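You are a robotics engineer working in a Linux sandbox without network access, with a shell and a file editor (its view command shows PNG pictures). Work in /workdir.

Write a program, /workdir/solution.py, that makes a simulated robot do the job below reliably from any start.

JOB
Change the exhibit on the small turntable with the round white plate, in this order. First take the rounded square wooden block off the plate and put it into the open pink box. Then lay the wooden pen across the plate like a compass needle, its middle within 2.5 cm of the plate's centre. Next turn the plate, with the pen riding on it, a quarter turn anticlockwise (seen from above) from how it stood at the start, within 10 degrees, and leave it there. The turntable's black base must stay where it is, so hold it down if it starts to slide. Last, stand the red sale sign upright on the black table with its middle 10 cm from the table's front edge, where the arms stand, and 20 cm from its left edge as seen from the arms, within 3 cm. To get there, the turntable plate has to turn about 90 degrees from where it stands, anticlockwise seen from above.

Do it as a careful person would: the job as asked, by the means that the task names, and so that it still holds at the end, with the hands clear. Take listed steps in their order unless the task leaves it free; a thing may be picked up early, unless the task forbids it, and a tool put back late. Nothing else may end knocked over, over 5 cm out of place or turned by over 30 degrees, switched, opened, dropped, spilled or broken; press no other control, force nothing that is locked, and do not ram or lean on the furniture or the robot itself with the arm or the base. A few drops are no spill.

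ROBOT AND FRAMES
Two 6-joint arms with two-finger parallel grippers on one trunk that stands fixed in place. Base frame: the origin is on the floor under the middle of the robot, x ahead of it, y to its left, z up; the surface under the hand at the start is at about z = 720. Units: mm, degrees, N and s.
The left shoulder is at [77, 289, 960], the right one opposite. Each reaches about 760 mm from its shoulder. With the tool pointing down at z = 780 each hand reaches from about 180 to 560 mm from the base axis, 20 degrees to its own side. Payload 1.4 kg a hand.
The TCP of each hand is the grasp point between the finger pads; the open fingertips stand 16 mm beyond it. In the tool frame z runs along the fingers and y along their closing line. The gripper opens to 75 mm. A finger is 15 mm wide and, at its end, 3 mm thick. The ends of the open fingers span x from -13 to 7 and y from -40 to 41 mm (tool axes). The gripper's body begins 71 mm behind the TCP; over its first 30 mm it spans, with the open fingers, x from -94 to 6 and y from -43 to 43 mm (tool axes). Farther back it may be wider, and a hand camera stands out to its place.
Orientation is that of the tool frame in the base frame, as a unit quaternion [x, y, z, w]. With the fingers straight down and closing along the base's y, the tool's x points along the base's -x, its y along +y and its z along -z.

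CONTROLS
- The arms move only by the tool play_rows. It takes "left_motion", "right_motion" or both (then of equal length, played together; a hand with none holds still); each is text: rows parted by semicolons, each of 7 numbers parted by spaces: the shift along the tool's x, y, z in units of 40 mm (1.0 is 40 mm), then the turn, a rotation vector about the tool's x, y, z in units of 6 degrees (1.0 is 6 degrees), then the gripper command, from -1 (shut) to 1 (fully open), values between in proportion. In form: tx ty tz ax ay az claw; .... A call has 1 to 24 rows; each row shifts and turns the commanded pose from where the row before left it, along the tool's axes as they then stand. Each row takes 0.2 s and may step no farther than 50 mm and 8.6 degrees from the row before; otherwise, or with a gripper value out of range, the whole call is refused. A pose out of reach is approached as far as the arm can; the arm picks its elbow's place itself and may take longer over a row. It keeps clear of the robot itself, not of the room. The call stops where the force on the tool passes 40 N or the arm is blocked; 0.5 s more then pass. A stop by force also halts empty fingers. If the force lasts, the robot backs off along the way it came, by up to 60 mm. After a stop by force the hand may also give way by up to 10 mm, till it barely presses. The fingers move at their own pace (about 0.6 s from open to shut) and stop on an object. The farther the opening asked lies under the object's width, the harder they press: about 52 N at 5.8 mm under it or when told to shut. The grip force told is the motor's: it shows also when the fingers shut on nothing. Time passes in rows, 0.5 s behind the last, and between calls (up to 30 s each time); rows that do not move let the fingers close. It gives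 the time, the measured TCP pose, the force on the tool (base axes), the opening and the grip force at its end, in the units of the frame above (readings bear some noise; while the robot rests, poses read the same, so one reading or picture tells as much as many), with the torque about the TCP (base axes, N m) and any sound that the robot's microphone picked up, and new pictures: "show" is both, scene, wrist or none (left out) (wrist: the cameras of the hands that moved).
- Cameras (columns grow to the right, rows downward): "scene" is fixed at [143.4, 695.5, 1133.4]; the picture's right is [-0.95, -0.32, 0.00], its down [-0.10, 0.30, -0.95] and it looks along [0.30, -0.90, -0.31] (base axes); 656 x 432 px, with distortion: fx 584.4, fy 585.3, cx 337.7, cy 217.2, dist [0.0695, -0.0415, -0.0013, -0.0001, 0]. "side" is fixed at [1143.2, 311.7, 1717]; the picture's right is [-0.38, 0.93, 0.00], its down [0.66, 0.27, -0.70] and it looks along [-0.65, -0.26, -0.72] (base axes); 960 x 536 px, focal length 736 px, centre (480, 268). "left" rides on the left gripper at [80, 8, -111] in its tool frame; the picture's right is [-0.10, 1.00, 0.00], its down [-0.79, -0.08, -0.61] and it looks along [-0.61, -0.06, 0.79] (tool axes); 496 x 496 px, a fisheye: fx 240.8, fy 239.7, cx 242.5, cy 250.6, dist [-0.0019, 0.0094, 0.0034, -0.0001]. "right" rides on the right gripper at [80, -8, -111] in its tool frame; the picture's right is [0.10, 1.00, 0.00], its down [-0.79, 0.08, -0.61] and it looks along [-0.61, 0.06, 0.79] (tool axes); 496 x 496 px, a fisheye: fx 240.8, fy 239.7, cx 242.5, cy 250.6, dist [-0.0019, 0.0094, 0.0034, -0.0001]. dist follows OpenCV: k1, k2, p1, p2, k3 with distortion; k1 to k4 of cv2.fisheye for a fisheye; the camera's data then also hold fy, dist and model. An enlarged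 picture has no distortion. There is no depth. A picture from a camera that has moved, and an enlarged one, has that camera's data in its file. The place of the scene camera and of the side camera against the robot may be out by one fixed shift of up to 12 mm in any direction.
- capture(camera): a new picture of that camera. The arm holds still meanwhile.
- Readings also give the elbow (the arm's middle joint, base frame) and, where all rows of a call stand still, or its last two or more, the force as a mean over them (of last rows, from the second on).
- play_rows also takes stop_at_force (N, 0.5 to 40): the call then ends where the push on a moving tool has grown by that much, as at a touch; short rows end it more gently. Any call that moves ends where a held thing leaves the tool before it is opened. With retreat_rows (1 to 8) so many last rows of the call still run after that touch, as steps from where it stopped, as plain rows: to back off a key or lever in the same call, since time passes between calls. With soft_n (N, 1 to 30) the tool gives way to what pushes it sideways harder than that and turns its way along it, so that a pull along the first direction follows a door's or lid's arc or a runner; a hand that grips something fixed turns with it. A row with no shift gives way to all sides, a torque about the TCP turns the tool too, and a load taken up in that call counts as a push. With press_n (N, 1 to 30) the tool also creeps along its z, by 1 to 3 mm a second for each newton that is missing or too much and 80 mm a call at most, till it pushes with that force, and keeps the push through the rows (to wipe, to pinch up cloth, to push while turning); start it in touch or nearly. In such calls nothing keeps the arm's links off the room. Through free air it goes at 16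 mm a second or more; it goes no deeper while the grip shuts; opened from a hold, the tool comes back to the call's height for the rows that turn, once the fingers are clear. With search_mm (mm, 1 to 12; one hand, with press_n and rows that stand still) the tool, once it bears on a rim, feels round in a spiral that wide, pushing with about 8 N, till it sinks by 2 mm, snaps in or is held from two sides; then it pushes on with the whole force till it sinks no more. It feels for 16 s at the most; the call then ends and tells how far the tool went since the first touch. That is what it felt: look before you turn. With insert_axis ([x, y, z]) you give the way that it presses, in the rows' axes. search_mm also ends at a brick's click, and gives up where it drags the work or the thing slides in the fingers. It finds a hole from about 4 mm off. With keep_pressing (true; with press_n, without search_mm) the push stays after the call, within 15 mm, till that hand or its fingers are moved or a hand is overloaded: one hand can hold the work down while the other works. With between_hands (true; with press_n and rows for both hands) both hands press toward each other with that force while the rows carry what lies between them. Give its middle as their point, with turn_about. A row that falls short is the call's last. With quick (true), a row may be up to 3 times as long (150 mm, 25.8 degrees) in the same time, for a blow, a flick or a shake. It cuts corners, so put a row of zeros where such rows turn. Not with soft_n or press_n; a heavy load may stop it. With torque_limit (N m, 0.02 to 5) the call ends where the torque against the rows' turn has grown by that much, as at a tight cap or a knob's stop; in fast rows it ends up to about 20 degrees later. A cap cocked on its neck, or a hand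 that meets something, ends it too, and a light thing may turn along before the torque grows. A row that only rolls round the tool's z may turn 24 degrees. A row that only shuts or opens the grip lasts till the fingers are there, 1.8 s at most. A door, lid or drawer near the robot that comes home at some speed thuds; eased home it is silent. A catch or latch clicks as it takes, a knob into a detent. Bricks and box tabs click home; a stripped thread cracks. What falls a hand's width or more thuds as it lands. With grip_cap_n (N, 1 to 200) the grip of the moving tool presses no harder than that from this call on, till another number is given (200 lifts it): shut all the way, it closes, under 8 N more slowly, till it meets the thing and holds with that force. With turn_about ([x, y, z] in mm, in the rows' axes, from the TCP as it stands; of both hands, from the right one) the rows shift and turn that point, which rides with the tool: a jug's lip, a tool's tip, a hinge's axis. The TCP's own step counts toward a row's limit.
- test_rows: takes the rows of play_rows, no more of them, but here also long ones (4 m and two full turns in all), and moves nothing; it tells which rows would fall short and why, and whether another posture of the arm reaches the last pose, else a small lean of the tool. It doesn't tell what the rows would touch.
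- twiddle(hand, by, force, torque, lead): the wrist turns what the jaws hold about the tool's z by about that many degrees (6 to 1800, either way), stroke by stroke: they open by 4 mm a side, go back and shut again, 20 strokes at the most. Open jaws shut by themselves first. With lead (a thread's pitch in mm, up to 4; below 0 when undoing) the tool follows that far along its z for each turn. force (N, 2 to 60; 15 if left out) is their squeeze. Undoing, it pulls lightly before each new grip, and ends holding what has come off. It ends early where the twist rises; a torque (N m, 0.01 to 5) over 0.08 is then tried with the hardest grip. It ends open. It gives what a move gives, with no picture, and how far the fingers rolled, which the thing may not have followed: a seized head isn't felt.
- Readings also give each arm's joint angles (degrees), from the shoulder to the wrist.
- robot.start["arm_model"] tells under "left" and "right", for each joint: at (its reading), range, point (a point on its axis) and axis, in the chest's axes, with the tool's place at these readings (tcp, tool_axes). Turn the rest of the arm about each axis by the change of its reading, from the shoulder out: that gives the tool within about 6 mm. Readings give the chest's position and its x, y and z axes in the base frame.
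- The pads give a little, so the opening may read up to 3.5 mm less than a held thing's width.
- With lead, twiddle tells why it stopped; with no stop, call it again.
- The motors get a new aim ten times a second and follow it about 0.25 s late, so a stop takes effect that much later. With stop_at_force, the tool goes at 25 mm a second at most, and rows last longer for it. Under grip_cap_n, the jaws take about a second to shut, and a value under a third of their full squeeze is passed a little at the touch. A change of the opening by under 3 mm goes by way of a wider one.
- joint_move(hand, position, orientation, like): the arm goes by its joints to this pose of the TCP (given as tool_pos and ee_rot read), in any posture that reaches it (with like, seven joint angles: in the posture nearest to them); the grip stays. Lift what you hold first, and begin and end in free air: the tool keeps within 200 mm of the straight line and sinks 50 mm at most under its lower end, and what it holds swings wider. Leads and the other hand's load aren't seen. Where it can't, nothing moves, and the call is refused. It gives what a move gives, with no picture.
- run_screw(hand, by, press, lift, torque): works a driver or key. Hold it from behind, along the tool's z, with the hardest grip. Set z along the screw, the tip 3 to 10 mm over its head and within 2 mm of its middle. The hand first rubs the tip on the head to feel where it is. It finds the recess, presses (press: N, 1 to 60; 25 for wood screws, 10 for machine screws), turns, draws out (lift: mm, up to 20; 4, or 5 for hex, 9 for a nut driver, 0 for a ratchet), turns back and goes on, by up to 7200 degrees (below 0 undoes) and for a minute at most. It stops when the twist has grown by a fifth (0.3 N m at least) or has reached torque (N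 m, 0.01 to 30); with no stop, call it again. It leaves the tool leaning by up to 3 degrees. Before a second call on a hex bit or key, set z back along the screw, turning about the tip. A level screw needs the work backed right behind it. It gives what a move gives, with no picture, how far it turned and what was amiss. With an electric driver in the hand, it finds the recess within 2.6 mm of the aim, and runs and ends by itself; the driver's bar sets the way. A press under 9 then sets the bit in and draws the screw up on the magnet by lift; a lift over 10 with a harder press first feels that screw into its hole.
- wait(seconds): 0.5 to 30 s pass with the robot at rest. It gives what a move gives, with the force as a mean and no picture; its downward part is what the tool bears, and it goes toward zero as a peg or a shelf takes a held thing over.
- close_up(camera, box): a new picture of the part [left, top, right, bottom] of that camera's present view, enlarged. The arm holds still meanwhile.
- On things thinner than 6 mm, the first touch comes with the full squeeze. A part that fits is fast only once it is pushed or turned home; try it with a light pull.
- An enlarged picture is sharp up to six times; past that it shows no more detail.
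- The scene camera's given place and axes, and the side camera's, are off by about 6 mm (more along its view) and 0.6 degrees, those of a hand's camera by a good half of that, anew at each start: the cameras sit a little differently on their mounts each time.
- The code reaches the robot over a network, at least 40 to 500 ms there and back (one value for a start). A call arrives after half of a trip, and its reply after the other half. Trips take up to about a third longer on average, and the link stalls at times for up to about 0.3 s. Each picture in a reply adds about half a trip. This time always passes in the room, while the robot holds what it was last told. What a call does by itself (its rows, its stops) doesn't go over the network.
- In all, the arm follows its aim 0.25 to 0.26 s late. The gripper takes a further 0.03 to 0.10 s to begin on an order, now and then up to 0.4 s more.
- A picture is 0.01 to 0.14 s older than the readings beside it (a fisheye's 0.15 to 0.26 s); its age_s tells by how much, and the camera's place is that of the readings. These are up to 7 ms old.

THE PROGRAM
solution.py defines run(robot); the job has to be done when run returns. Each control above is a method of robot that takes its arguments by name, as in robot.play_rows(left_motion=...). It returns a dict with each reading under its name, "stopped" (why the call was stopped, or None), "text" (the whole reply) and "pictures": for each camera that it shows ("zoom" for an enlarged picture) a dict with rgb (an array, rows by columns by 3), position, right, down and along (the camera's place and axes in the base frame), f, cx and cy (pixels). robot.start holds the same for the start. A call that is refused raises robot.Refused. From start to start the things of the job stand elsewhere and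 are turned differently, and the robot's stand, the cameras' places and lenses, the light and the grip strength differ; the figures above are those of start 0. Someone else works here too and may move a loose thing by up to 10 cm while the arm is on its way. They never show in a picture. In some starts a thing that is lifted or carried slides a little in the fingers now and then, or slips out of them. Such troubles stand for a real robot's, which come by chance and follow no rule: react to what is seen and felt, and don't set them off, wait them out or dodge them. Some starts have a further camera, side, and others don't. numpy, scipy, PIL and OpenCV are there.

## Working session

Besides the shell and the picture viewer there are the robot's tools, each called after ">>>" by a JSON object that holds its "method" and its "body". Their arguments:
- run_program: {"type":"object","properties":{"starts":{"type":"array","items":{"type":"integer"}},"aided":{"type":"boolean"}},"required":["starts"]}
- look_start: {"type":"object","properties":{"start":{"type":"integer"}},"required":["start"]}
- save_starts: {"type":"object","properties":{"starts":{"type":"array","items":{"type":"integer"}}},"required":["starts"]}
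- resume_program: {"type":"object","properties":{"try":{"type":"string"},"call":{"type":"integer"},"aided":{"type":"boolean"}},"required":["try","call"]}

Start 0 reads:
clock: 0.0
left_tool_pos: [317.8, 98.5, 929.5]
left_ee_rot: [0.002, 1.0, -0.005, 0.001]
left_wrist_force: [0.2, 1.0, 0.6]
left_wrist_torque: [0.0, 0.0, 0.0]
left_finger_gap: 75.1
left_gripper_force: 0.1
left_joint angles: [33.5, 20.3, 0.0, 92.1, 67.2, 89.5, 33.3]
left_elbow: [152.9, 238.0, 1207.9]
right_tool_pos: [408.2, -229.9, 928.5]
right_ee_rot: [0.001, 1.0, -0.003, 0.004]
right_wrist_force: [0.0, -1.3, -1.0]
right_wrist_torque: [0.02, -0.01, 0.01]
right_finger_gap: 75.1
right_gripper_force: 0.0
right_joint angles: [10.3, 28.5, 0.0, 80.5, 70.7, 90.4, 10.4]
right_elbow: [203.9, -274.0, 1191.9]
chest position: [0.1, 0.1, 960.1]
chest axes: [[1.0, -0.0002, 0.0], [0.0002, 1.0, 0.0], [0.0, 0.0, 1.0]]
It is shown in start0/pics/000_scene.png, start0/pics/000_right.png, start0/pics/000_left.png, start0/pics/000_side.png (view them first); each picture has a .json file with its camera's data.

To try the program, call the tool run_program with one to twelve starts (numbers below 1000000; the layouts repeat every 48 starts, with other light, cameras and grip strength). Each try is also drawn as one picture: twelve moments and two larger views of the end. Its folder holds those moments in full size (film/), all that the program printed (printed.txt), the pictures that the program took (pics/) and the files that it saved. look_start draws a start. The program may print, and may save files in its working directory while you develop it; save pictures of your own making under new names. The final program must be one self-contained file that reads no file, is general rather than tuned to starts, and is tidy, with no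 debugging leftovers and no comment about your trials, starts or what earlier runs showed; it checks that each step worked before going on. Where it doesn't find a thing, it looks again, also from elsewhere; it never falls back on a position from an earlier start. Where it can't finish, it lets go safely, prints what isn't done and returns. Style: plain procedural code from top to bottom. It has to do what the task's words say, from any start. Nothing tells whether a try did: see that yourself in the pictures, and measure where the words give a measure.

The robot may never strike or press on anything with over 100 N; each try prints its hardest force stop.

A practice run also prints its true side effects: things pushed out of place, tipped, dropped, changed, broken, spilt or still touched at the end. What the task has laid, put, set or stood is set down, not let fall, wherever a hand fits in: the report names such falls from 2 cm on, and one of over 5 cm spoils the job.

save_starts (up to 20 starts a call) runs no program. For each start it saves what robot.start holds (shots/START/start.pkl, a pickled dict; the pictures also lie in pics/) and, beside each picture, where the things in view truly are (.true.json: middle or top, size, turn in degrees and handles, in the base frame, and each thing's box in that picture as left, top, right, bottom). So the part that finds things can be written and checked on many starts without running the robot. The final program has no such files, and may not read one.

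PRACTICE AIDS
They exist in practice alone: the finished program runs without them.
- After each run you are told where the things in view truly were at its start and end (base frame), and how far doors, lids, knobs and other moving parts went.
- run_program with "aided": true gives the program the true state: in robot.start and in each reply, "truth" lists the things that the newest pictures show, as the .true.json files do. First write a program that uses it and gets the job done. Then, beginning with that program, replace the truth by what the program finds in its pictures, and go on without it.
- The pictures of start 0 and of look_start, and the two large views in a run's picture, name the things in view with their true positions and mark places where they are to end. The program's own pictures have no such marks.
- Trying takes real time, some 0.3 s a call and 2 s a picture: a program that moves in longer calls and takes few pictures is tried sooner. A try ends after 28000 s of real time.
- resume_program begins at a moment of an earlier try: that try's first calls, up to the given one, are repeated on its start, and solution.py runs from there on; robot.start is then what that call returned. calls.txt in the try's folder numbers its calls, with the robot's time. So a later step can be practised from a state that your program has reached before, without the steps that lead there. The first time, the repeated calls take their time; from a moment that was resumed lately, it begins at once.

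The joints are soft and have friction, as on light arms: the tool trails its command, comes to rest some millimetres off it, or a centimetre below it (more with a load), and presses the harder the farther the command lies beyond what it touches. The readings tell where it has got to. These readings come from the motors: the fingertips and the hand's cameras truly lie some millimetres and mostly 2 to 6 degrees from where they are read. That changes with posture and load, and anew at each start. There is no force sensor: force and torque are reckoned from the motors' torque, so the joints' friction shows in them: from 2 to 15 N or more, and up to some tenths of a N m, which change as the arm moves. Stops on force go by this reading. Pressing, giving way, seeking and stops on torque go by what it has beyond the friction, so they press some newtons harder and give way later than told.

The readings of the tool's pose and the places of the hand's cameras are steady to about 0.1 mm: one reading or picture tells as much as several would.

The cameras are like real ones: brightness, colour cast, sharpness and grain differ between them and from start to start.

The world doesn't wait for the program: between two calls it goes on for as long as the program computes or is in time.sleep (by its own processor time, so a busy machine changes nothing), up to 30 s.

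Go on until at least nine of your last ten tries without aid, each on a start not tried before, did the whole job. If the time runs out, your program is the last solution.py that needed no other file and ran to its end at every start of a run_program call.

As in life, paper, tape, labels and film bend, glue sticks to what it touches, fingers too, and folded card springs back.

```bash
cd /workdir; ls -laR . | head -50; cat start0/pics/*.json; nproc; free -g; python3 -c "import cv2, numpy, scipy; print(cv2.__version__, numpy.__version__, scipy.__version__)"
```

```text
.:
total 16
drwxr-xr-x  4 agent agent 4096 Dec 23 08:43 .
drwxr-xr-x 22 root  root  4096 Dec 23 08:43 ..
drwxr-xr-x  2 agent agent 4096 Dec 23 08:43 pics
drwxr-xr-x  3 agent agent 4096 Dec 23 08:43 start0

./pics:
total 8
drwxr-xr-x 2 agent agent 4096 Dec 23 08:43 .
drwxr-xr-x 4 agent agent 4096 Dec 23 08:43 ..

./start0:
total 12
drwxr-xr-x 3 agent agent 4096 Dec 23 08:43 .
drwxr-xr-x 4 agent agent 4096 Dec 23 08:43 ..
drwxr-xr-x 2 agent agent 4096 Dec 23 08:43 pics

./start0/pics:
total 1864
drwxr-xr-x 2 agent agent   4096 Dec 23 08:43 .
drwxr-xr-x 3 agent agent   4096 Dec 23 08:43 ..
-rw-r--r-- 1 agent agent    273 Jan  1  1970 000_left.json
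-rw-r--r-- 1 agent agent 325114 Jan  1  1970 000_left.png
-rw-r--r-- 1 agent agent    274 Jan  1  1970 000_right.json
-rw-r--r-- 1 agent agent 329385 Jan  1  1970 000_right.png
-rw-r--r-- 1 agent agent    275 Jan  1  1970 000_scene.json
-rw-r--r-- 1 agent agent 376626 Jan  1  1970 000_scene.png
-rw-r--r-- 1 agent agent    197 Jan  1  1970 000_side.json
-rw-r--r-- 1 agent agent 846837 Jan  1  1970 000_side.png
{"position": [237.5, 108.5, 1040.5], "right": [0.1011, 0.9948, -0.0099], "down": [0.7857, -0.0738, 0.6143], "along": [0.6104, -0.0699, -0.789], "f": 240.8, "cx": 242.5, "cy": 250.6, "fy": 239.7, "dist": [-0.0019, 0.0094, 0.0034, -0.0001], "model": "fisheye", "age_s": 0.18}{"position": [327.8, -236.2, 1039.2], "right": [-0.0957, 0.9954, -0.0049], "down": [0.783, 0.0782, 0.6171], "along": [0.6146, 0.0553, -0.7869], "f": 240.8, "cx": 242.5, "cy": 250.6, "fy": 239.7, "dist": [-0.0019, 0.0094, 0.0034, -0.0001], "model": "fisheye", "age_s": 0.187}{"position": [143.4, 695.5, 1133.4], "right": [-0.9477, -0.3192, 0.0], "down": [-0.1002, 0.2976, -0.9494], "along": [0.3031, -0.8997, -0.314], "f": 584.4, "cx": 337.7, "cy": 217.2, "fy": 585.3, "dist": [0.0695, -0.0415, -0.0013, -0.0001, 0], "model": "radial", "age_s": 0.08}{"position": [1143.2, 311.7, 1717.0], "right": [-0.3753, 0.9269, 0.0], "down": [0.6634, 0.2686, -0.6983], "along": [-0.6473, -0.2621, -0.7158], "f": 736.3, "cx": 480.0, "cy": 268.0, "age_s": 0.063}2
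               total        used        free      shared  buff/cache   available
Mem:               3           0           3           0           0           3
Swap:              0           0           0
4.12.0 2.3.5 1.16.1
```

View /workdir/start0/pics/000_scene.png

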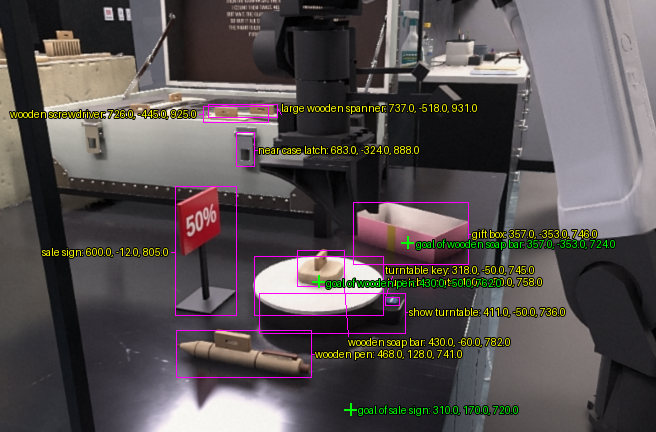

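View /workdir/start0/pics/000_side.png

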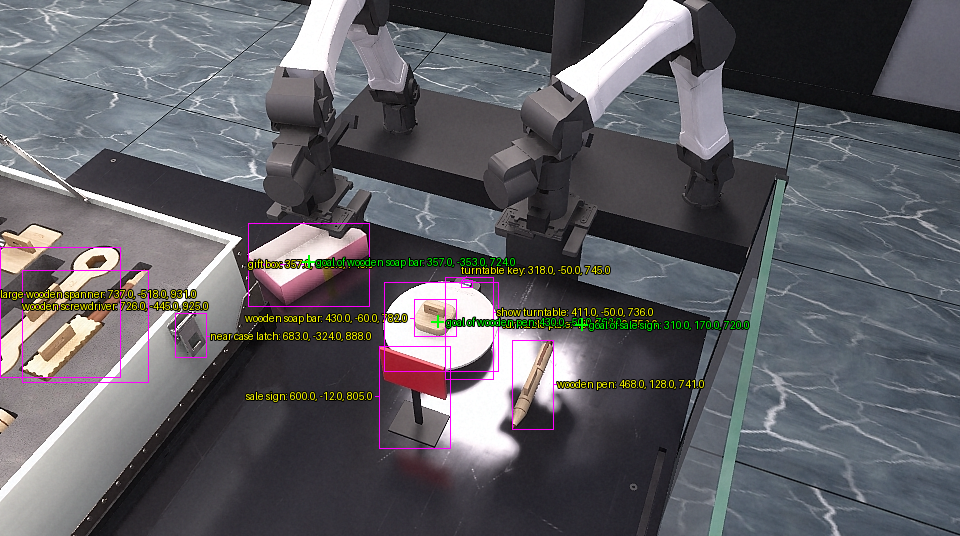

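View /workdir/start0/pics/000_left.png

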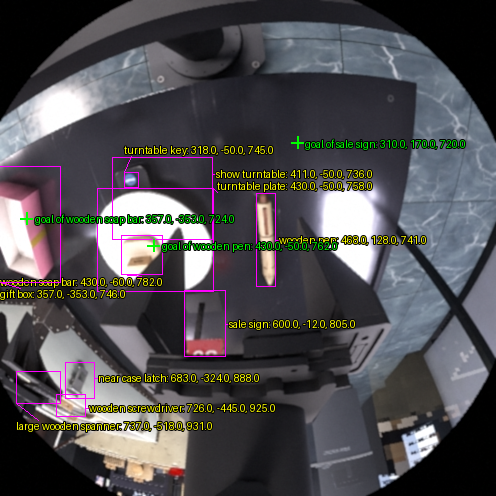

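View /workdir/start0/pics/000_right.png

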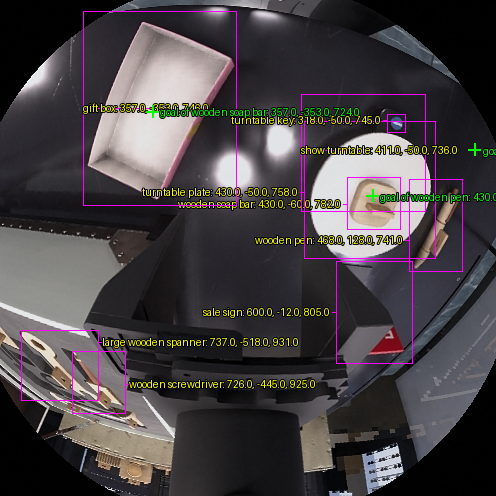

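>>> {"method": "save_starts", "body": {"starts": [0,1,2,3,4,5,6,7,8,9,10,11,12,13,14,15,16,17,18,19]}}

```text
shots/0: start.pkl, pics/000_scene.true.json, pics/000_right.true.json, pics/000_left.true.json, pics/000_side.true.json
shots/1: start.pkl, pics/000_scene.true.json, pics/000_right.true.json, pics/000_left.true.json, pics/000_side.true.json
shots/2: start.pkl, pics/000_scene.true.json, pics/000_right.true.json, pics/000_left.true.json, pics/000_side.true.json
shots/3: start.pkl, pics/000_scene.true.json, pics/000_right.true.json, pics/000_left.true.json, pics/000_side.true.json
shots/4: start.pkl, pics/000_scene.true.json, pics/000_right.true.json, pics/000_left.true.json, pics/000_side.true.json
shots/5: start.pkl, pics/000_scene.true.json, pics/000_right.true.json, pics/000_left.true.json, pics/000_side.true.json
shots/6: start.pkl, pics/000_scene.true.json, pics/000_right.true.json, pics/000_left.true.json, pics/000_side.true.json
shots/7: start.pkl, pics/000_scene.true.json, pics/000_right.true.json, pics/000_left.true.json, pics/000_side.true.json
shots/8: start.pkl, pics/000_scene.true.json, pics/000_right.true.json, pics/000_left.true.json, pics/000_side.true.json
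shots/9: start.pkl, pics/000_scene.true.json, pics/000_right.true.json, pics/000_left.true.json, pics/000_side.true.json
shots/10: start.pkl, pics/000_scene.true.json, pics/000_right.true.json, pics/000_left.true.json, pics/000_side.true.json
shots/11: start.pkl, pics/000_scene.true.json, pics/000_right.true.json, pics/000_left.true.json, pics/000_side.true.json
shots/12: start.pkl, pics/000_scene.true.json, pics/000_right.true.json, pics/000_left.true.json, pics/000_side.true.json
shots/13: start.pkl, pics/000_scene.true.json, pics/000_right.true.json, pics/000_left.true.json, pics/000_side.true.json
shots/14: start.pkl, pics/000_scene.true.json, pics/000_right.true.json, pics/000_left.true.json, pics/000_side.true.json
shots/15: start.pkl, pics/000_scene.true.json, pics/000_right.true.json, pics/000_left.true.json, pics/000_side.true.json
shots/16: start.pkl, pics/000_scene.true.json, pics/000_right.true.json, pics/000_left.true.json, pics/000_side.true.json
shots/17: start.pkl, pics/000_scene.true.json, pics/000_right.true.json, pics/000_left.true.json, pics/000_side.true.json
shots/18: start.pkl, pics/000_scene.true.json, pics/000_right.true.json, pics/000_left.true.json, pics/000_side.true.json
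shots/19: start.pkl, pics/000_scene.true.json, pics/000_right.true.json, pics/000_left.true.json, pics/000_side.true.json
```

```bash
cd /workdir; ls -R shots/0; cat shots/0/pics/000_scene.true.json; echo; python3 -c "
import pickle
d=pickle.load(open('shots/0/start.pkl','rb'))
for k,v in d.items():
    if k=='pictures':
        for c,p in v.items(): print(c,{a:(b if a!='rgb' else b.shape) for a,b in p.items()})
    else: print(k,repr(v))
"
```

```text
shots/0:
pics
start.pkl

shots/0/pics:
000_left.json
000_left.png
000_left.true.json
000_right.json
000_right.png
000_right.true.json
000_scene.json
000_scene.png
000_scene.true.json
000_side.json
000_side.png
000_side.true.json
{"time_s": 0.0, "things": [{"name": "wooden soap bar", "centre": [430.0, -60.0, 782.0], "size": [62.0, 62.0, 39.0], "yaw": -90.0, "tilt": 0, "foot_top_z": [762.0, 801.0], "box": [297, 250, 344, 286]}, {"name": "gift box", "top": [357.0, -353.0, 724.0], "size": [184.0, 104.0], "yaw": 156.0}, {"name": "wooden pen", "centre": [468.0, 128.0, 741.0], "size": [184.0, 21.0, 41.0], "yaw": 0.0, "tilt": 0, "foot_top_z": [720.0, 761.0], "box": [176, 330, 311, 377]}, {"name": "show turntable top", "top": [430.0, -50.0, 762.0], "size": [150.0, 150.0], "yaw": -90.0}, {"name": "turntable plate", "centre": [430.0, -50.0, 758.0], "moves": "turns", "axis": [0.0, 0.0, 1.0], "pivot": [430.0, -50.0, 758.0], "now": 0.0, "shut_open": [0.0, 360.0], "box": [254, 256, 383, 315]}, {"name": "sale sign", "centre": [600.0, -12.0, 805.0], "size": [100.0, 60.0, 170.0], "yaw": -90.0, "tilt": 0, "foot_top_z": [720.0, 890.0], "box": [175, 186, 236, 315]}, {"name": "display table front strip", "top": [355.0, -300.0, 720.0], "size": [1240.0, 250.0], "yaw": -90.0}, {"name": "show turntable", "centre": [411.0, -50.0, 736.0], "size": [180.0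, 218.0, 33.0], "yaw": -90.0, "tilt": 0, "foot_top_z": [720.0, 753.0], "box": [259, 293, 405, 333]}, {"name": "gift box", "centre": [357.0, -353.0, 746.0], "size": [191.0, 111.0, 52.0], "yaw": 156.0, "tilt": 0, "foot_top_z": [720.0, 772.0], "box": [353, 202, 468, 264]}, {"name": "turntable key", "centre": [318.0, -50.0, 745.0], "handles": [[318.0, -50.0, 748.0]], "moves": "slides", "axis": [0.0, 0.0, -1.0], "now": -0.0, "shut_open": [0.0, 3.0], "box": [385, 297, 399, 305]}, {"name": "near case latch", "centre": [683.0, -324.0, 888.0], "handles": [[683.0, -330.0, 861.0]], "moves": "turns", "axis": [-1.0, 0.0, 0.0], "pivot": [683.0, -326.0, 918.0], "now": 176.0, "shut_open": [0.0, 176.0], "box": [236, 132, 254, 166]}, {"name": "wooden screwdriver", "centre": [726.0, -445.0, 925.0], "size": [217.0, 41.0, 53.0], "yaw": 180.0, "tilt": 0, "foot_top_z": [898.0, 951.0], "box": [203, 106, 268, 122]}, {"name": "large wooden spanner", "centre": [737.0, -518.0, 931.0], "size": [261.0, 67.0, 37.0], "yaw": 1.0, "tilt": 0, "foot_top_z": [912.0, 949.0], "box": [208, 104, 277, 117]}]}
stopped None
text 'clock: 0.0\nleft_tool_pos: [317.8, 98.5, 929.5]\nleft_ee_rot: [0.002, 1.0, -0.005, 0.001]\nleft_wrist_force: [0.2, 1.0, 0.6]\nleft_wrist_torque: [0.0, 0.0, 0.0]\nleft_finger_gap: 75.1\nleft_gripper_force: 0.1\nleft_joint angles: [33.5, 20.3, 0.0, 92.1, 67.2, 89.5, 33.3]\nleft_elbow: [152.9, 238.0, 1207.9]\nright_tool_pos: [408.2, -229.9, 928.5]\nright_ee_rot: [0.001, 1.0, -0.003, 0.004]\nright_wrist_force: [0.0, -1.3, -1.0]\nright_wrist_torque: [0.02, -0.01, 0.01]\nright_finger_gap: 75.1\nright_gripper_force: 0.0\nright_joint angles: [10.3, 28.5, 0.0, 80.5, 70.7, 90.4, 10.4]\nright_elbow: [203.9, -274.0, 1191.9]\nchest position: [0.1, 0.1, 960.1]\nchest axes: [[1.0, -0.0002, 0.0], [0.0002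, 1.0, 0.0], [0.0, 0.0, 1.0]]'
clock 0.0
left_tool_pos [317.8, 98.5, 929.5]
left_ee_rot [0.002, 1.0, -0.005, 0.001]
left_wrist_force [0.2, 1.0, 0.6]
left_wrist_torque [0.0, 0.0, 0.0]
left_finger_gap 75.1
left_gripper_force 0.1
left_joint angles [33.5, 20.3, 0.0, 92.1, 67.2, 89.5, 33.3]
left_elbow [152.9, 238.0, 1207.9]
right_tool_pos [408.2, -229.9, 928.5]
right_ee_rot [0.001, 1.0, -0.003, 0.004]
right_wrist_force [0.0, -1.3, -1.0]
right_wrist_torque [0.02, -0.01, 0.01]
right_finger_gap 75.1
right_gripper_force 0.0
right_joint angles [10.3, 28.5, 0.0, 80.5, 70.7, 90.4, 10.4]
right_elbow [203.9, -274.0, 1191.9]
chest position [0.1, 0.1, 960.1]
chest axes [[1.0, -0.0002, 0.0], [0.0002, 1.0, 0.0], [0.0, 0.0, 1.0]]
scene {'position': array([ 143.4,  695.5, 1133.4]), 'right': array([-0.9477, -0.3192,  0.    ]), 'down': array([-0.1002,  0.2976, -0.9494]), 'along': array([ 0.3031, -0.8997, -0.314 ]), 'f': 584.4, 'cx': 337.7, 'cy': 217.2, 'fy': 585.3, 'dist': array([ 0.0695, -0.0415, -0.0013, -0.0001,  0.    ]), 'model': 'radial', 'age_s': 0.08, 'rgb': (432, 656, 3)}
right {'position': array([ 327.8, -236.2, 1039.2]), 'right': array([-0.0957,  0.9954, -0.0049]), 'down': array([0.783 , 0.0782, 0.6171]), 'along': array([ 0.6146,  0.0553, -0.7869]), 'f': 240.8, 'cx': 242.5, 'cy': 250.6, 'fy': 239.7, 'dist': array([-0.0019,  0.0094,  0.0034, -0.0001]), 'model': 'fisheye', 'age_s': 0.187, 'rgb': (496, 496, 3)}
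left {'position': array([ 237.5,  108.5, 1040.5]), 'right': array([ 0.1011,  0.9948, -0.0099]), 'down': array([ 0.7857, -0.0738,  0.6143]), 'along': array([ 0.6104, -0.0699, -0.789 ]), 'f': 240.8, 'cx': 242.5, 'cy': 250.6, 'fy': 239.7, 'dist': array([-0.0019,  0.0094,  0.0034, -0.0001]), 'model': 'fisheye', 'age_s': 0.18, 'rgb': (496, 496, 3)}
side {'position': array([1143.2,  311.7, 1717. ]), 'right': array([-0.3753,  0.9269,  0.    ]), 'down': array([ 0.6634,  0.2686, -0.6983]), 'along': array([-0.6473, -0.2621, -0.7158]), 'f': 736.3, 'cx': 480.0, 'cy': 268.0, 'age_s': 0.063, 'rgb': (536, 960, 3)}
arm_model {'left': {'at': [33.5, 20.28, 0.0, 92.1, 67.17, 89.54, 33.34], 'range': [[-148.0, 173.0], [-88.0, 118.0], [0.0, 0.0], [2.0, 175.0], [-88.0, 88.0], [2.0, 178.0], [-118.0, 118.0]], 'point': [[60.0, 300.0, -40.9], [76.7, 288.9, 0.0], [76.7, 288.9, 0.0], [153.0, 238.4, 247.6], [360.9, 100.8, 209.8], [394.4, 78.7, 136.1], [361.5, 100.1, 100.5]], 'axis': [[0.0, 0.0, -1.0], [0.552, 0.8339, 0.0], [0.0, 0.0, 0.0], [0.552, 0.8339, 0.0], [0.552, 0.8339, 0.0], [0.8338, -0.552, 0.0077], [-0.002, 0.011, 0.9999]], 'slides': [False, False, False, False, False, False, False], 'tcp': [317.7, 98.8, -30.6], 'tool_axes': [[-1.0, 0.0028, -0.002], [0.0028, 0.9999, -0.011], [0.002, -0.011, -0.9999]]}, 'right': {'at': [10.3, 28.51, 0.0, 80.46, 70.69, 90.37, 10.37], 'range': [[-148.0, 173.0], [-88.0, 118.0], [0.0, 0.0], [2.0, 175.0], [-88.0, 88.0], [2.0, 178.0], [-118.0, 118.0]], 'point': [[60.0, -300.0, -40.9], [79.7, -296.4, 0.0], [79.7, -296.4, 0.0], [203.7, -273.9, 232.0], [450.8, -228.9, 209.0], [490.1, -221.8, 135.3], [451.5, -229.1, 99.8]], 'axis': [[0.0, 0.0, 1.0], [-0.1789, 0.9839, 0.0], [0.0, 0.0, 0.0], [-0.1789, 0.9839, 0.0], [-0.1789, 0.9839, 0.0], [-0.9839, -0.1789, -0.0058], [0.0069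, -0.0053, -1.0]], 'slides': [False, False, False, False, False, False, False], 'tcp': [408.4, -229.7, -31.5], 'tool_axes': [[-1.0, 0.0012, -0.0069], [0.0012, 1.0, -0.0052], [0.0069, -0.0053, -1.0]]}}
```

>>> {"method": "save_starts", "body": {"starts": [20,21,22,23,24,25,26,27,28,29,30,31,32,33,34,35,36,37,38,39]}}

```text
shots/20: start.pkl, pics/000_scene.true.json, pics/000_right.true.json, pics/000_left.true.json, pics/000_side.true.json
shots/21: start.pkl, pics/000_scene.true.json, pics/000_right.true.json, pics/000_left.true.json, pics/000_side.true.json
shots/22: start.pkl, pics/000_scene.true.json, pics/000_right.true.json, pics/000_left.true.json, pics/000_side.true.json
shots/23: start.pkl, pics/000_scene.true.json, pics/000_right.true.json, pics/000_left.true.json, pics/000_side.true.json
shots/24: start.pkl, pics/000_scene.true.json, pics/000_right.true.json, pics/000_left.true.json, pics/000_side.true.json
shots/25: start.pkl, pics/000_scene.true.json, pics/000_right.true.json, pics/000_left.true.json, pics/000_side.true.json
shots/26: start.pkl, pics/000_scene.true.json, pics/000_right.true.json, pics/000_left.true.json, pics/000_side.true.json
shots/27: start.pkl, pics/000_scene.true.json, pics/000_right.true.json, pics/000_left.true.json, pics/000_side.true.json
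shots/28: start.pkl, pics/000_scene.true.json, pics/000_right.true.json, pics/000_left.true.json, pics/000_side.true.json
shots/29: start.pkl, pics/000_scene.true.json, pics/000_right.true.json, pics/000_left.true.json, pics/000_side.true.json
shots/30: start.pkl, pics/000_scene.true.json, pics/000_right.true.json, pics/000_left.true.json, pics/000_side.true.json
shots/31: start.pkl, pics/000_scene.true.json, pics/000_right.true.json, pics/000_left.true.json, pics/000_side.true.json
shots/32: start.pkl, pics/000_scene.true.json, pics/000_right.true.json, pics/000_left.true.json, pics/000_side.true.json
shots/33: start.pkl, pics/000_scene.true.json, pics/000_right.true.json, pics/000_left.true.json, pics/000_side.true.json
shots/34: start.pkl, pics/000_scene.true.json, pics/000_right.true.json, pics/000_left.true.json, pics/000_side.true.json
shots/35: start.pkl, pics/000_scene.true.json, pics/000_right.true.json, pics/000_left.true.json, pics/000_side.true.json
shots/36: start.pkl, pics/000_scene.true.json, pics/000_right.true.json, pics/000_left.true.json, pics/000_side.true.json
shots/37: start.pkl, pics/000_scene.true.json, pics/000_right.true.json, pics/000_left.true.json, pics/000_side.true.json
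shots/38: start.pkl, pics/000_scene.true.json, pics/000_right.true.json, pics/000_left.true.json, pics/000_side.true.json
shots/39: start.pkl, pics/000_scene.true.json, pics/000_right.true.json, pics/000_left.true.json, pics/000_side.true.json
```

>>> {"method": "save_starts", "body": {"starts": [40,41,42,43,44,45,46,47,48,49,50,51,52,53,54,55,56,57,58,59]}}

```text
shots/40: start.pkl, pics/000_scene.true.json, pics/000_right.true.json, pics/000_left.true.json, pics/000_side.true.json
shots/41: start.pkl, pics/000_scene.true.json, pics/000_right.true.json, pics/000_left.true.json, pics/000_side.true.json
shots/42: start.pkl, pics/000_scene.true.json, pics/000_right.true.json, pics/000_left.true.json, pics/000_side.true.json
shots/43: start.pkl, pics/000_scene.true.json, pics/000_right.true.json, pics/000_left.true.json, pics/000_side.true.json
shots/44: start.pkl, pics/000_scene.true.json, pics/000_right.true.json, pics/000_left.true.json, pics/000_side.true.json
shots/45: start.pkl, pics/000_scene.true.json, pics/000_right.true.json, pics/000_left.true.json, pics/000_side.true.json
shots/46: start.pkl, pics/000_scene.true.json, pics/000_right.true.json, pics/000_left.true.json, pics/000_side.true.json
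shots/47: start.pkl, pics/000_scene.true.json, pics/000_right.true.json, pics/000_left.true.json, pics/000_side.true.json
shots/48: start.pkl, pics/000_scene.true.json, pics/000_right.true.json, pics/000_left.true.json, pics/000_side.true.json
shots/49: start.pkl, pics/000_scene.true.json, pics/000_right.true.json, pics/000_left.true.json, pics/000_side.true.json
shots/50: start.pkl, pics/000_scene.true.json, pics/000_right.true.json, pics/000_left.true.json, pics/000_side.true.json
shots/51: start.pkl, pics/000_scene.true.json, pics/000_right.true.json, pics/000_left.true.json, pics/000_side.true.json
shots/52: start.pkl, pics/000_scene.true.json, pics/000_right.true.json, pics/000_left.true.json, pics/000_side.true.json
shots/53: start.pkl, pics/000_scene.true.json, pics/000_right.true.json, pics/000_left.true.json, pics/000_side.true.json
shots/54: start.pkl, pics/000_scene.true.json, pics/000_right.true.json, pics/000_left.true.json, pics/000_side.true.json
shots/55: start.pkl, pics/000_scene.true.json, pics/000_right.true.json, pics/000_left.true.json, pics/000_side.true.json
shots/56: start.pkl, pics/000_scene.true.json, pics/000_right.true.json, pics/000_left.true.json, pics/000_side.true.json
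shots/57: start.pkl, pics/000_scene.true.json, pics/000_right.true.json, pics/000_left.true.json, pics/000_side.true.json
shots/58: start.pkl, pics/000_scene.true.json, pics/000_right.true.json, pics/000_left.true.json, pics/000_side.true.json
shots/59: start.pkl, pics/000_scene.true.json, pics/000_right.true.json, pics/000_left.true.json, pics/000_side.true.json
```

```bash
cd /workdir; mkdir -p dev; cat > dev/summ.py <<'E'
import pickle, json, glob, numpy as np
def truth(s):
    T={}
    for f in glob.glob(f'/workdir/shots/{s}/pics/*.true.json'):
        for t in json.load(open(f))['things']:
            k=t['name']+('#top' if 'top' in t else '')
            T.setdefault(k,t)
    return T
if __name__=='__main__':
  names=set()
  for s in range(60):
    T=truth(s); names|=set(T)
    d=pickle.load(open(f'shots/{s}/start.pkl','rb'))
    def f(n):
        t=T.get(n)
        if not t: return '--'
        c=t.get('centre',t.get('top'))
        return '%4d %4d %3d y%4s'%(c[0],c[1],c[2],int(t['yaw']) if 'yaw' in t else '')
    print('%2d'%s,'S' if 'side' in d['pictures'] else ' ','|blk',f('wooden soap bar'),'|box',f('gift box'),'|pen',f('wooden pen'),'|tt',f('show turntable top#top'),'|sign',f('sale sign'),'|tab',f('display table front strip#top'))
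  print(names)
  for n in names:
    print(n,set(str(truth(s).get(n,{}).get('size')) for s in range(60)))
E
python3 dev/summ.py
```

```text
 0 S |blk  430  -60 782 y -90 |box  357 -353 746 y 156 |pen  468  128 741 y   0 |tt  430  -50 762 y -90 |sign  600  -12 805 y -90 |tab  355 -300 720 y -90
 1 S |blk  430  -60 782 y -90 |box  384 -394 746 y -29 |pen  434  246 741 y   0 |tt  430  -50 762 y -90 |sign  569  -31 805 y -90 |tab  355 -300 720 y -90
 2 S |blk  430  -10 782 y -90 |box  304 -289 746 y  44 |pen  317  143 741 y   0 |tt  430    0 762 y -90 |sign  606  -13 805 y -90 |tab  355 -250 720 y -90
 3 S |blk  430 -110 782 y -90 |box  337 -400 746 y  -5 |pen  321  122 741 y   0 |tt  430 -100 762 y -90 |sign  672   37 805 y -90 |tab  355 -350 720 y -90
 4 S |blk  430  -10 782 y -90 |box  289 -322 746 y -33 |pen  397  124 741 y   0 |tt  430    0 762 y -90 |sign  651  -20 805 y -90 |tab  355 -250 720 y -90
 5 S |blk  430  -60 782 y -90 |box  345 -305 746 y 115 |pen  371  240 741 y   0 |tt  430  -50 762 y -90 |sign  662   78 805 y -90 |tab  355 -300 720 y -90
 6 S |blk  430  -60 782 y -90 |box  360 -344 746 y 148 |pen  330  190 741 y   0 |tt  430  -50 762 y -90 |sign  529  103 805 y -90 |tab  355 -300 720 y -90
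 7 S |blk  430  -60 782 y -90 |box  288 -247 746 y 169 |pen  457  219 741 y   0 |tt  430  -50 762 y -90 |sign  559  141 805 y -90 |tab  355 -300 720 y -90
 8 S |blk  480  -10 782 y -90 |box  431 -166 746 y-178 |pen  425  148 741 y   0 |tt  480    0 762 y -90 |sign  748  127 805 y -90 |tab  405 -250 720 y -90
 9 S |blk  430   40 782 y -90 |box  303 -279 746 y-140 |pen  352  179 741 y   0 |tt  430   50 762 y -90 |sign  714  154 805 y -90 |tab  355 -200 720 y -90
10 S |blk  430  -10 782 y -90 |box  363 -225 746 y 159 |pen  474  145 741 y   0 |tt  430    0 762 y -90 |sign  719   94 805 y -90 |tab  355 -250 720 y -90
11 S |blk  430  -60 782 y -90 |box  442 -230 746 y-176 |pen  486  221 741 y   0 |tt  430  -50 762 y -90 |sign  670  161 805 y -90 |tab  355 -300 720 y -90
12 S |blk  430  -60 782 y -90 |box  313 -284 746 y -88 |pen  333  181 741 y   0 |tt  430  -50 762 y -90 |sign  579   38 805 y -90 |tab  355 -300 720 y -90
13 S |blk  430 -110 782 y -90 |box  408 -314 746 y  78 |pen  349  183 741 y   0 |tt  430 -100 762 y -90 |sign  603   53 805 y -90 |tab  355 -350 720 y -90
14 S |blk  430  -60 782 y -90 |box  413 -389 746 y-103 |pen  341  133 741 y   0 |tt  430  -50 762 y -90 |sign  668  180 805 y -90 |tab  355 -300 720 y -90
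15 S |blk  430  -60 782 y -90 |box  348 -297 746 y-134 |pen  471  125 741 y   0 |tt  430  -50 762 y -90 |sign  704  -64 805 y -90 |tab  355 -300 720 y -90
16 S |blk  430  -60 782 y -90 |box  387 -414 746 y  83 |pen  487  151 741 y   0 |tt  430  -50 762 y -90 |sign  651   28 805 y -90 |tab  355 -300 720 y -90
17 S |blk  430  -60 782 y -90 |box  317 -342 746 y -72 |pen  494  130 741 y   0 |tt  430  -50 762 y -90 |sign  613  -75 805 y -90 |tab  355 -300 720 y -90
18 S |blk  430 -110 782 y -90 |box  332 -276 746 y-171 |pen  483  169 741 y   0 |tt  430 -100 762 y -90 |sign  638   51 805 y -90 |tab  355 -350 720 y -90
19 S |blk  430  -10 782 y -90 |box  439 -303 746 y -92 |pen  412  140 741 y   0 |tt  430    0 762 y -90 |sign  569  215 805 y -90 |tab  355 -250 720 y -90
20 S |blk  480 -110 782 y -90 |box  454 -396 746 y -62 |pen  402  202 741 y   0 |tt  480 -100 762 y -90 |sign  592  112 805 y -90 |tab  405 -350 720 y -90
21 S |blk  480  -10 782 y -90 |box  432 -315 746 y  83 |pen  516  245 741 y   0 |tt  480    0 762 y -90 |sign  753  179 805 y -90 |tab  405 -250 720 y -90
22 S |blk  430 -110 782 y -90 |box  293 -330 746 y -59 |pen  403  183 741 y   0 |tt  430 -100 762 y -90 |sign  642 -142 805 y -90 |tab  355 -350 720 y -90
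23 S |blk  480  -60 782 y -90 |box  421 -379 746 y  34 |pen  491  106 741 y   0 |tt  480  -50 762 y -90 |sign  643  128 805 y -90 |tab  405 -300 720 y -90
24 S |blk  480  -60 782 y -90 |box  469 -330 746 y -95 |pen  501  107 741 y   0 |tt  480  -50 762 y -90 |sign  714  182 805 y -90 |tab  405 -300 720 y -90
25 S |blk  480 -110 782 y -90 |box  422 -349 746 y  12 |pen  428   61 741 y   0 |tt  480 -100 762 y -90 |sign  646  127 805 y -90 |tab  405 -350 720 y -90
26 S |blk  430 -110 782 y -90 |box  333 -340 746 y 159 |pen  316  102 741 y   0 |tt  430 -100 762 y -90 |sign  641  -66 805 y -90 |tab  355 -350 720 y -90
27 S |blk  430 -110 782 y -90 |box  384 -413 746 y  11 |pen  335  159 741 y   0 |tt  430 -100 762 y -90 |sign  596   77 805 y -90 |tab  355 -350 720 y -90
28 S |blk  430  -60 782 y -90 |box  377 -385 746 y-157 |pen  351  219 741 y   0 |tt  430  -50 762 y -90 |sign  677   73 805 y -90 |tab  355 -300 720 y -90
29 S |blk  430  -60 782 y -90 |box  289 -309 746 y  83 |pen  335  176 741 y   0 |tt  430  -50 762 y -90 |sign  541  104 805 y -90 |tab  355 -300 720 y -90
30 S |blk  430 -110 782 y -90 |box  371 -366 746 y -60 |pen  371   40 741 y   0 |tt  430 -100 762 y -90 |sign  585  -17 805 y -90 |tab  355 -350 720 y -90
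31 S |blk  430  -60 782 y -90 |box  327 -398 746 y-111 |pen  463  119 741 y   0 |tt  430  -50 762 y -90 |sign  718  -37 805 y -90 |tab  355 -300 720 y -90
32 S |blk  430  -10 782 y -90 |box  394 -272 746 y -80 |pen  446  240 741 y   0 |tt  430    0 762 y -90 |sign  646  147 805 y -90 |tab  355 -250 720 y -90
33 S |blk  430  -60 782 y -90 |box  393 -312 746 y  43 |pen  313  208 741 y   0 |tt  430  -50 762 y -90 |sign  595   18 805 y -90 |tab  355 -300 720 y -90
34 S |blk  480 -110 782 y -90 |box  425 -416 746 y  -5 |pen  420   29 741 y   0 |tt  480 -100 762 y -90 |sign  661  101 805 y -90 |tab  405 -350 720 y -90
35 S |blk  430  -60 782 y -90 |box  386 -402 746 y  98 |pen  320  173 741 y   0 |tt  430  -50 762 y -90 |sign  674  -43 805 y -90 |tab  355 -300 720 y -90
36 S |blk  430 -110 782 y -90 |box  397 -451 746 y 112 |pen  376   36 741 y   0 |tt  430 -100 762 y -90 |sign  654   21 805 y -90 |tab  355 -350 720 y -90
37 S |blk  480 -110 782 y -90 |box  425 -419 746 y   0 |pen  492  141 741 y   0 |tt  480 -100 762 y -90 |sign  627   60 805 y -90 |tab  405 -350 720 y -90
38 S |blk  430  -60 782 y -90 |box  304 -391 746 y 163 |pen  458   76 741 y   0 |tt  430  -50 762 y -90 |sign  559  187 805 y -90 |tab  355 -300 720 y -90
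39 S |blk  430  -10 782 y -90 |box  420 -356 746 y  72 |pen  329  235 741 y   0 |tt  430    0 762 y -90 |sign  659  113 805 y -90 |tab  355 -250 720 y -90
40 S |blk  430 -110 782 y -90 |box  422 -367 746 y -70 |pen  465   77 741 y   0 |tt  430 -100 762 y -90 |sign  694  -14 805 y -90 |tab  355 -350 720 y -90
41 S |blk  480  -10 782 y -90 |box  402 -287 746 y  71 |pen  390  202 741 y   0 |tt  480    0 762 y -90 |sign  751  138 805 y -90 |tab  405 -250 720 y -90
42 S |blk  430  -60 782 y -90 |box  400 -289 746 y 112 |pen  315  175 741 y   0 |tt  430  -50 762 y -90 |sign  729   70 805 y -90 |tab  355 -300 720 y -90
43 S |blk  430  -60 782 y -90 |box  299 -295 746 y -33 |pen  464  152 741 y   0 |tt  430  -50 762 y -90 |sign  663  -64 805 y -90 |tab  355 -300 720 y -90
44 S |blk  480  -10 782 y -90 |box  526 -183 746 y  -6 |pen  446  205 741 y   0 |tt  480    0 762 y -90 |sign  738  226 805 y -90 |tab  405 -250 720 y -90
45 S |blk  430  -60 782 y -90 |box  379 -405 746 y-124 |pen  371  123 741 y   0 |tt  430  -50 762 y -90 |sign  612  -20 805 y -90 |tab  355 -300 720 y -90
46 S |blk  430  -10 782 y -90 |box  382 -197 746 y -16 |pen  338  178 741 y   0 |tt  430    0 762 y -90 |sign  648  206 805 y -90 |tab  355 -250 720 y -90
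47 S |blk  430 -110 782 y -90 |box  301 -372 746 y  94 |pen  412  215 741 y   0 |tt  430 -100 762 y -90 |sign  608   77 805 y -90 |tab  355 -350 720 y -90
48 S |blk  430  -60 782 y -90 |box  357 -353 746 y 156 |pen  468  128 741 y   0 |tt  430  -50 762 y -90 |sign  600  -12 805 y -90 |tab  355 -300 720 y -90
49 S |blk  430  -60 782 y -90 |box  384 -394 746 y -29 |pen  434  246 741 y   0 |tt  430  -50 762 y -90 |sign  569  -31 805 y -90 |tab  355 -300 720 y -90
50 S |blk  430  -10 782 y -90 |box  304 -289 746 y  44 |pen  317  143 741 y   0 |tt  430    0 762 y -90 |sign  606  -13 805 y -90 |tab  355 -250 720 y -90
51 S |blk  430 -110 782 y -90 |box  337 -400 746 y  -5 |pen  321  122 741 y   0 |tt  430 -100 762 y -90 |sign  672   37 805 y -90 |tab  355 -350 720 y -90
52 S |blk  430  -10 782 y -90 |box  289 -322 746 y -33 |pen  397  124 741 y   0 |tt  430    0 762 y -90 |sign  651  -20 805 y -90 |tab  355 -250 720 y -90
53 S |blk  430  -60 782 y -90 |box  345 -305 746 y 115 |pen  371  240 741 y   0 |tt  430  -50 762 y -90 |sign  662   78 805 y -90 |tab  355 -300 720 y -90
54 S |blk  430  -60 782 y -90 |box  360 -344 746 y 148 |pen  330  190 741 y   0 |tt  430  -50 762 y -90 |sign  529  103 805 y -90 |tab  355 -300 720 y -90
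55 S |blk  430  -60 782 y -90 |box  288 -247 746 y 169 |pen  457  219 741 y   0 |tt  430  -50 762 y -90 |sign  559  141 805 y -90 |tab  355 -300 720 y -90
56 S |blk  480  -10 782 y -90 |box  431 -166 746 y-178 |pen  425  148 741 y   0 |tt  480    0 762 y -90 |sign  748  127 805 y -90 |tab  405 -250 720 y -90
57 S |blk  430   40 782 y -90 |box  303 -279 746 y-140 |pen  352  179 741 y   0 |tt  430   50 762 y -90 |sign  714  154 805 y -90 |tab  355 -200 720 y -90
58 S |blk  430  -10 782 y -90 |box  363 -225 746 y 159 |pen  474  145 741 y   0 |tt  430    0 762 y -90 |sign  719   94 805 y -90 |tab  355 -250 720 y -90
59 S |blk  430  -60 782 y -90 |box  442 -230 746 y-176 |pen  486  221 741 y   0 |tt  430  -50 762 y -90 |sign  670  161 805 y -90 |tab  355 -300 720 y -90
{'wooden soap bar', 'wooden screwdriver', 'near stay link', 'wooden pen', 'show turntable top#top', 'display table front strip#top', 'show turntable', 'turntable key', 'wooden perfume bottle', 'gift box#top', 'turntable plate', 'gift box', 'near case latch', 'near stay arm', 'large wooden spanner', 'perfume bottle cap', 'sale sign'}
wooden soap bar {'[62.0, 62.0, 39.0]'}
wooden screwdriver {'None', '[217.0, 41.0, 53.0]'}
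near stay link {'None'}
wooden pen {'[184.0, 21.0, 41.0]'}
show turntable top#top {'[150.0, 150.0]'}
display table front strip#top {'[1240.0, 250.0]'}
show turntable {'[180.0, 218.0, 33.0]'}
turntable key {'None'}
wooden perfume bottle {'None', '[48.0, 94.0, 83.0]'}
gift box#top {'[184.0, 104.0]'}
turntable plate {'None'}
gift box {'[191.0, 111.0, 52.0]'}
near case latch {'None'}
near stay arm {'None'}
large wooden spanner {'None', '[261.0, 67.0, 37.0]'}
perfume bottle cap {'None', '[24.0, 24.0, 19.0]'}
sale sign {'[100.0, 60.0, 170.0]'}
```

```bash
cd /workdir; cat > dev/mont.py <<'E'
import pickle, sys, numpy as np, cv2
cam=sys.argv[1]; ss=[int(a) for a in sys.argv[3:]]; nc=int(sys.argv[2])
ims=[]
for s in ss:
    d=pickle.load(open(f'/workdir/shots/{s}/start.pkl','rb'))
    im=d['pictures'][cam]['rgb'][:,:,::-1].copy()
    cv2.putText(im,str(s),(5,20),0,0.7,(0,255,255),2)
    ims.append(im)
while len(ims)%nc: ims.append(ims[0]*0)
cv2.imwrite(f'/workdir/dev/m_{cam}.png',np.vstack([np.hstack(ims[i:i+nc]) for i in range(0,len(ims),nc)]))
E
python3 dev/mont.py left 4 0 1 2 3 8 9 20 21 22 33 44 47; python3 dev/mont.py right 4 0 1 2 3 8 9 20 21 22 33 44 47; python3 dev/mont.py scene 3 0 1 2 3 8 9 20 21 22 33 44 47; python3 dev/mont.py side 2 0 1 8 9 20 44
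python3 -c "
import pickle,numpy as np
for s in range(0,60,2):
    d=pickle.load(open(f'shots/{s}/start.pkl','rb'))
    print(s,d['left_tool_pos'],d['right_tool_pos'],d['chest position'],[(c,p['position'],p['f'],p['rgb'].shape[:2]) for c,p in d['pictures'].items() if c in('scene','side')],d['pictures']['left']['f'])
"
```

```text
0 [317.8, 98.5, 929.5] [408.2, -229.9, 928.5] [0.1, 0.1, 960.1] [('scene', array([ 143.4,  695.5, 1133.4]), 584.4, (432, 656)), ('side', array([1143.2,  311.7, 1717. ]), 736.3, (536, 960))] 240.8
2 [300.2, 146.1, 1021.0] [317.7, -100.0, 928.9] [-0.2, 0.0, 959.8] [('scene', array([ 265.1, -930.4, 1059.5]), 584.4, (432, 656)), ('side', array([ 833.9,  320.4, 1487.7]), 736.3, (536, 960))] 240.8
4 [312.4, 118.1, 953.9] [306.9, -127.6, 991.3] [0.0, -0.0, 960.0] [('scene', array([ 199.7,  718.2, 1217.7]), 584.4, (432, 656)), ('side', array([ 891. , -330.7, 1566.3]), 651.8, (536, 960))] 240.8
6 [301.3, 145.2, 1003.6] [346.0, -193.3, 972.5] [-0.0, 0.1, 960.0] [('scene', array([  77.4,  669.4, 1071.7]), 579.7, (432, 656)), ('side', array([ 985.5,  -60.8, 1390.6]), 736.3, (536, 960))] 240.8
8 [302.0, 138.8, 962.3] [320.0, -91.1, 929.7] [-0.2, -0.1, 959.9] [('scene', array([ -44.2,  642.7, 1127.7]), 584.4, (432, 656)), ('side', array([ 927. ,  153.6, 1566.4]), 586.7, (536, 960))] 240.8
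10 [364.8, 154.6, 930.7] [366.2, -144.9, 928.7] [0.1, -0.1, 960.1] [('scene', array([ 150.7,  760.4, 1131.9]), 584.4, (432, 656)), ('side', array([1112.8,    2.1, 1408.3]), 736.3, (536, 960))] 240.8
12 [303.4, 140.6, 1011.5] [357.6, -165.5, 952.0] [-0.0, -0.2, 960.0] [('scene', array([ 310.4,  707.5, 1144.2]), 584.4, (432, 656)), ('side', array([ 964.2, -152.1, 1447.1]), 736.3, (536, 960))] 240.8
14 [310.5, 125.7, 971.7] [303.1, -136.4, 1007.9] [-0.2, 0.1, 960.4] [('scene', array([ 256.2, -940.6, 1254.1]), 501.4, (432, 656)), ('side', array([ 825.7,  155.1, 1616.4]), 525.8, (536, 960))] 240.8
16 [256.4, 90.1, 1015.3] [301.0, -140.7, 1011.1] [-0.0, 0.1, 960.1] [('scene', array([ 237.5,  696. , 1200.6]), 584.4, (432, 656)), ('side', array([ 790. ,  199.3, 1628.6]), 586.9, (536, 960))] 240.8
18 [263.1, 66.6, 989.1] [333.2, -210.4, 987.3] [-0.1, -0.1, 960.1] [('scene', array([1163.5,  -43.6, 1115.3]), 584.4, (432, 656)), ('side', array([1138.2,   66.4, 1773.6]), 736.3, (536, 960))] 240.8
20 [321.4, 87.3, 957.4] [348.6, -185.8, 929.0] [-0.1, -0.0, 960.0] [('scene', array([ 335.9,  692.9, 1117.1]), 584.4, (432, 656)), ('side', array([ 910.9,  229.6, 1457.3]), 728.0, (536, 960))] 240.8
22 [263.3, 72.3, 982.6] [319.3, -230.9, 996.6] [0.0, -0.0, 960.1] [('scene', array([ 342.7,  697.8, 1165.2]), 584.4, (432, 656)), ('side', array([ 967. ,  228.6, 1394.5]), 736.3, (536, 960))] 240.8
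24 [362.0, 156.8, 928.9] [324.0, -524.9, 929.7] [0.1, -0.0, 960.1] [('scene', array([  69.3,  671. , 1024.1]), 584.4, (432, 656)), ('side', array([1169.6,  679. , 2118.1]), 736.3, (536, 960))] 240.8
26 [265.7, 63.1, 982.3] [326.9, -221.7, 971.6] [-0.0, 0.0, 959.9] [('scene', array([ 235.2,  723.1, 1038.1]), 584.4, (432, 656)), ('side', array([1042. , -431.6, 1354.9]), 736.3, (536, 960))] 240.8
28 [320.8, 91.0, 929.7] [365.1, -147.6, 928.9] [0.1, -0.1, 960.0] [('scene', array([  78.4,  667. , 1183. ]), 521.5, (432, 656)), ('side', array([1046.4,  275.5, 1868.3]), 736.3, (536, 960))] 240.8
30 [321.0, 83.8, 928.9] [287.7, -169.0, 987.3] [0.1, 0.0, 959.9] [('scene', array([ 107.8,  639. , 1183.2]), 584.4, (432, 656)), ('side', array([ 725. ,  513.5, 1845.9]), 736.3, (536, 960))] 240.8
32 [328.3, 221.6, 995.6] [324.6, -80.4, 928.9] [0.1, 0.1, 960.0] [('scene', array([ 191.8,  746. , 1110.2]), 584.4, (432, 656)), ('side', array([ 841.7,  489.5, 1855.5]), 736.3, (536, 960))] 240.8
34 [263.4, 68.7, 1001.7] [350.4, -244.2, 986.6] [0.0, -0.1, 959.9] [('scene', array([ 251. ,  697.7, 1028.5]), 579.7, (432, 656)), ('side', array([1154.1,   32.2, 1307.5]), 736.3, (536, 960))] 240.8
36 [329.8, 55.2, 929.1] [277.5, -184.7, 1005.7] [0.0, -0.1, 959.9] [('scene', array([  164.7, -1025.8,  1231. ]), 550.1, (432, 656)), ('side', array([ 800. , -569.8, 1623.7]), 655.0, (536, 960))] 240.8
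38 [315.9, 103.1, 986.0] [354.3, -173.4, 928.9] [0.1, 0.2, 960.0] [('scene', array([ 273.2,  669.6, 1216.3]), 584.4, (432, 656)), ('side', array([ 884.8, -176.6, 1529.1]), 736.3, (536, 960))] 240.8
40 [320.5, 98.9, 968.2] [325.9, -223.7, 1004.2] [-0.1, 0.2, 960.0] [('scene', array([ -76.8, -884. , 1145.5]), 584.4, (432, 656)), ('side', array([1098.7,  388.4, 1782.2]), 736.3, (536, 960))] 240.8
42 [255.9, 89.8, 1004.3] [363.4, -152.2, 929.0] [0.1, 0.0, 960.2] [('scene', array([ 265.6, -956.3, 1139.5]), 584.4, (432, 656)), ('side', array([1004.6, -381.2, 1508.5]), 736.3, (536, 960))] 240.8
44 [347.1, 185.8, 928.1] [356.6, -489.7, 925.6] [0.1, 0.1, 959.9] [('scene', array([1276.9, -182.8, 1220.7]), 516.7, (432, 656)), ('side', array([ 932.1,  246.3, 1562.3]), 578.9, (536, 960))] 240.8
46 [331.0, 215.1, 958.2] [264.2, -65.7, 975.4] [-0.0, -0.2, 959.9] [('scene', array([1134.8, -155. , 1149.1]), 584.4, (432, 656)), ('side', array([ 782.5,  464.2, 1423.3]), 600.6, (536, 960))] 240.8
48 [317.1, 100.4, 929.3] [366.5, -146.5, 929.2] [0.1, -0.1, 959.9] [('scene', array([ 133.4,  684.5, 1160.3]), 584.4, (432, 656)), ('side', array([1017.3,   76.4, 1418.5]), 736.3, (536, 960))] 240.8
50 [356.3, 170.7, 929.2] [257.3, -87.9, 1005.3] [-0.1, -0.1, 959.9] [('scene', array([ 312.7,  766.6, 1066.4]), 584.4, (432, 656)), ('side', array([ 101.8, -778. , 1353.2]), 638.2, (536, 960))] 240.8
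52 [296.3, 152.5, 967.6] [255.1, -92.9, 1002.7] [0.1, -0.1, 960.0] [('scene', array([ -177.7, -1179.2,  1146.4]), 584.4, (432, 656)), ('side', array([ 945.9,  244.3, 1471. ]), 712.5, (536, 960))] 240.8
54 [259.8, 83.9, 991.9] [363.2, -153.9, 929.1] [0.0, -0.1, 960.1] [('scene', array([ 376.1,  706.1, 1041.3]), 584.4, (432, 656)), ('side', array([ 947.4, -171.1, 1439.2]), 736.3, (536, 960))] 240.8
56 [278.1, 183.2, 1013.5] [372.1, -129.5, 928.9] [-0.1, 0.1, 960.0] [('scene', array([ 177.4,  777.9, 1065.4]), 584.4, (432, 656)), ('side', array([ 818. ,  392.9, 1537.7]), 573.3, (536, 960))] 240.8
58 [402.5, 247.4, 930.0] [313.5, -114.6, 948.8] [-0.0, -0.0, 960.0] [('scene', array([  26.3,  732.1, 1070.7]), 584.4, (432, 656)), ('side', array([1106. , -559.9, 1735.1]), 736.3, (536, 960))] 240.8
```

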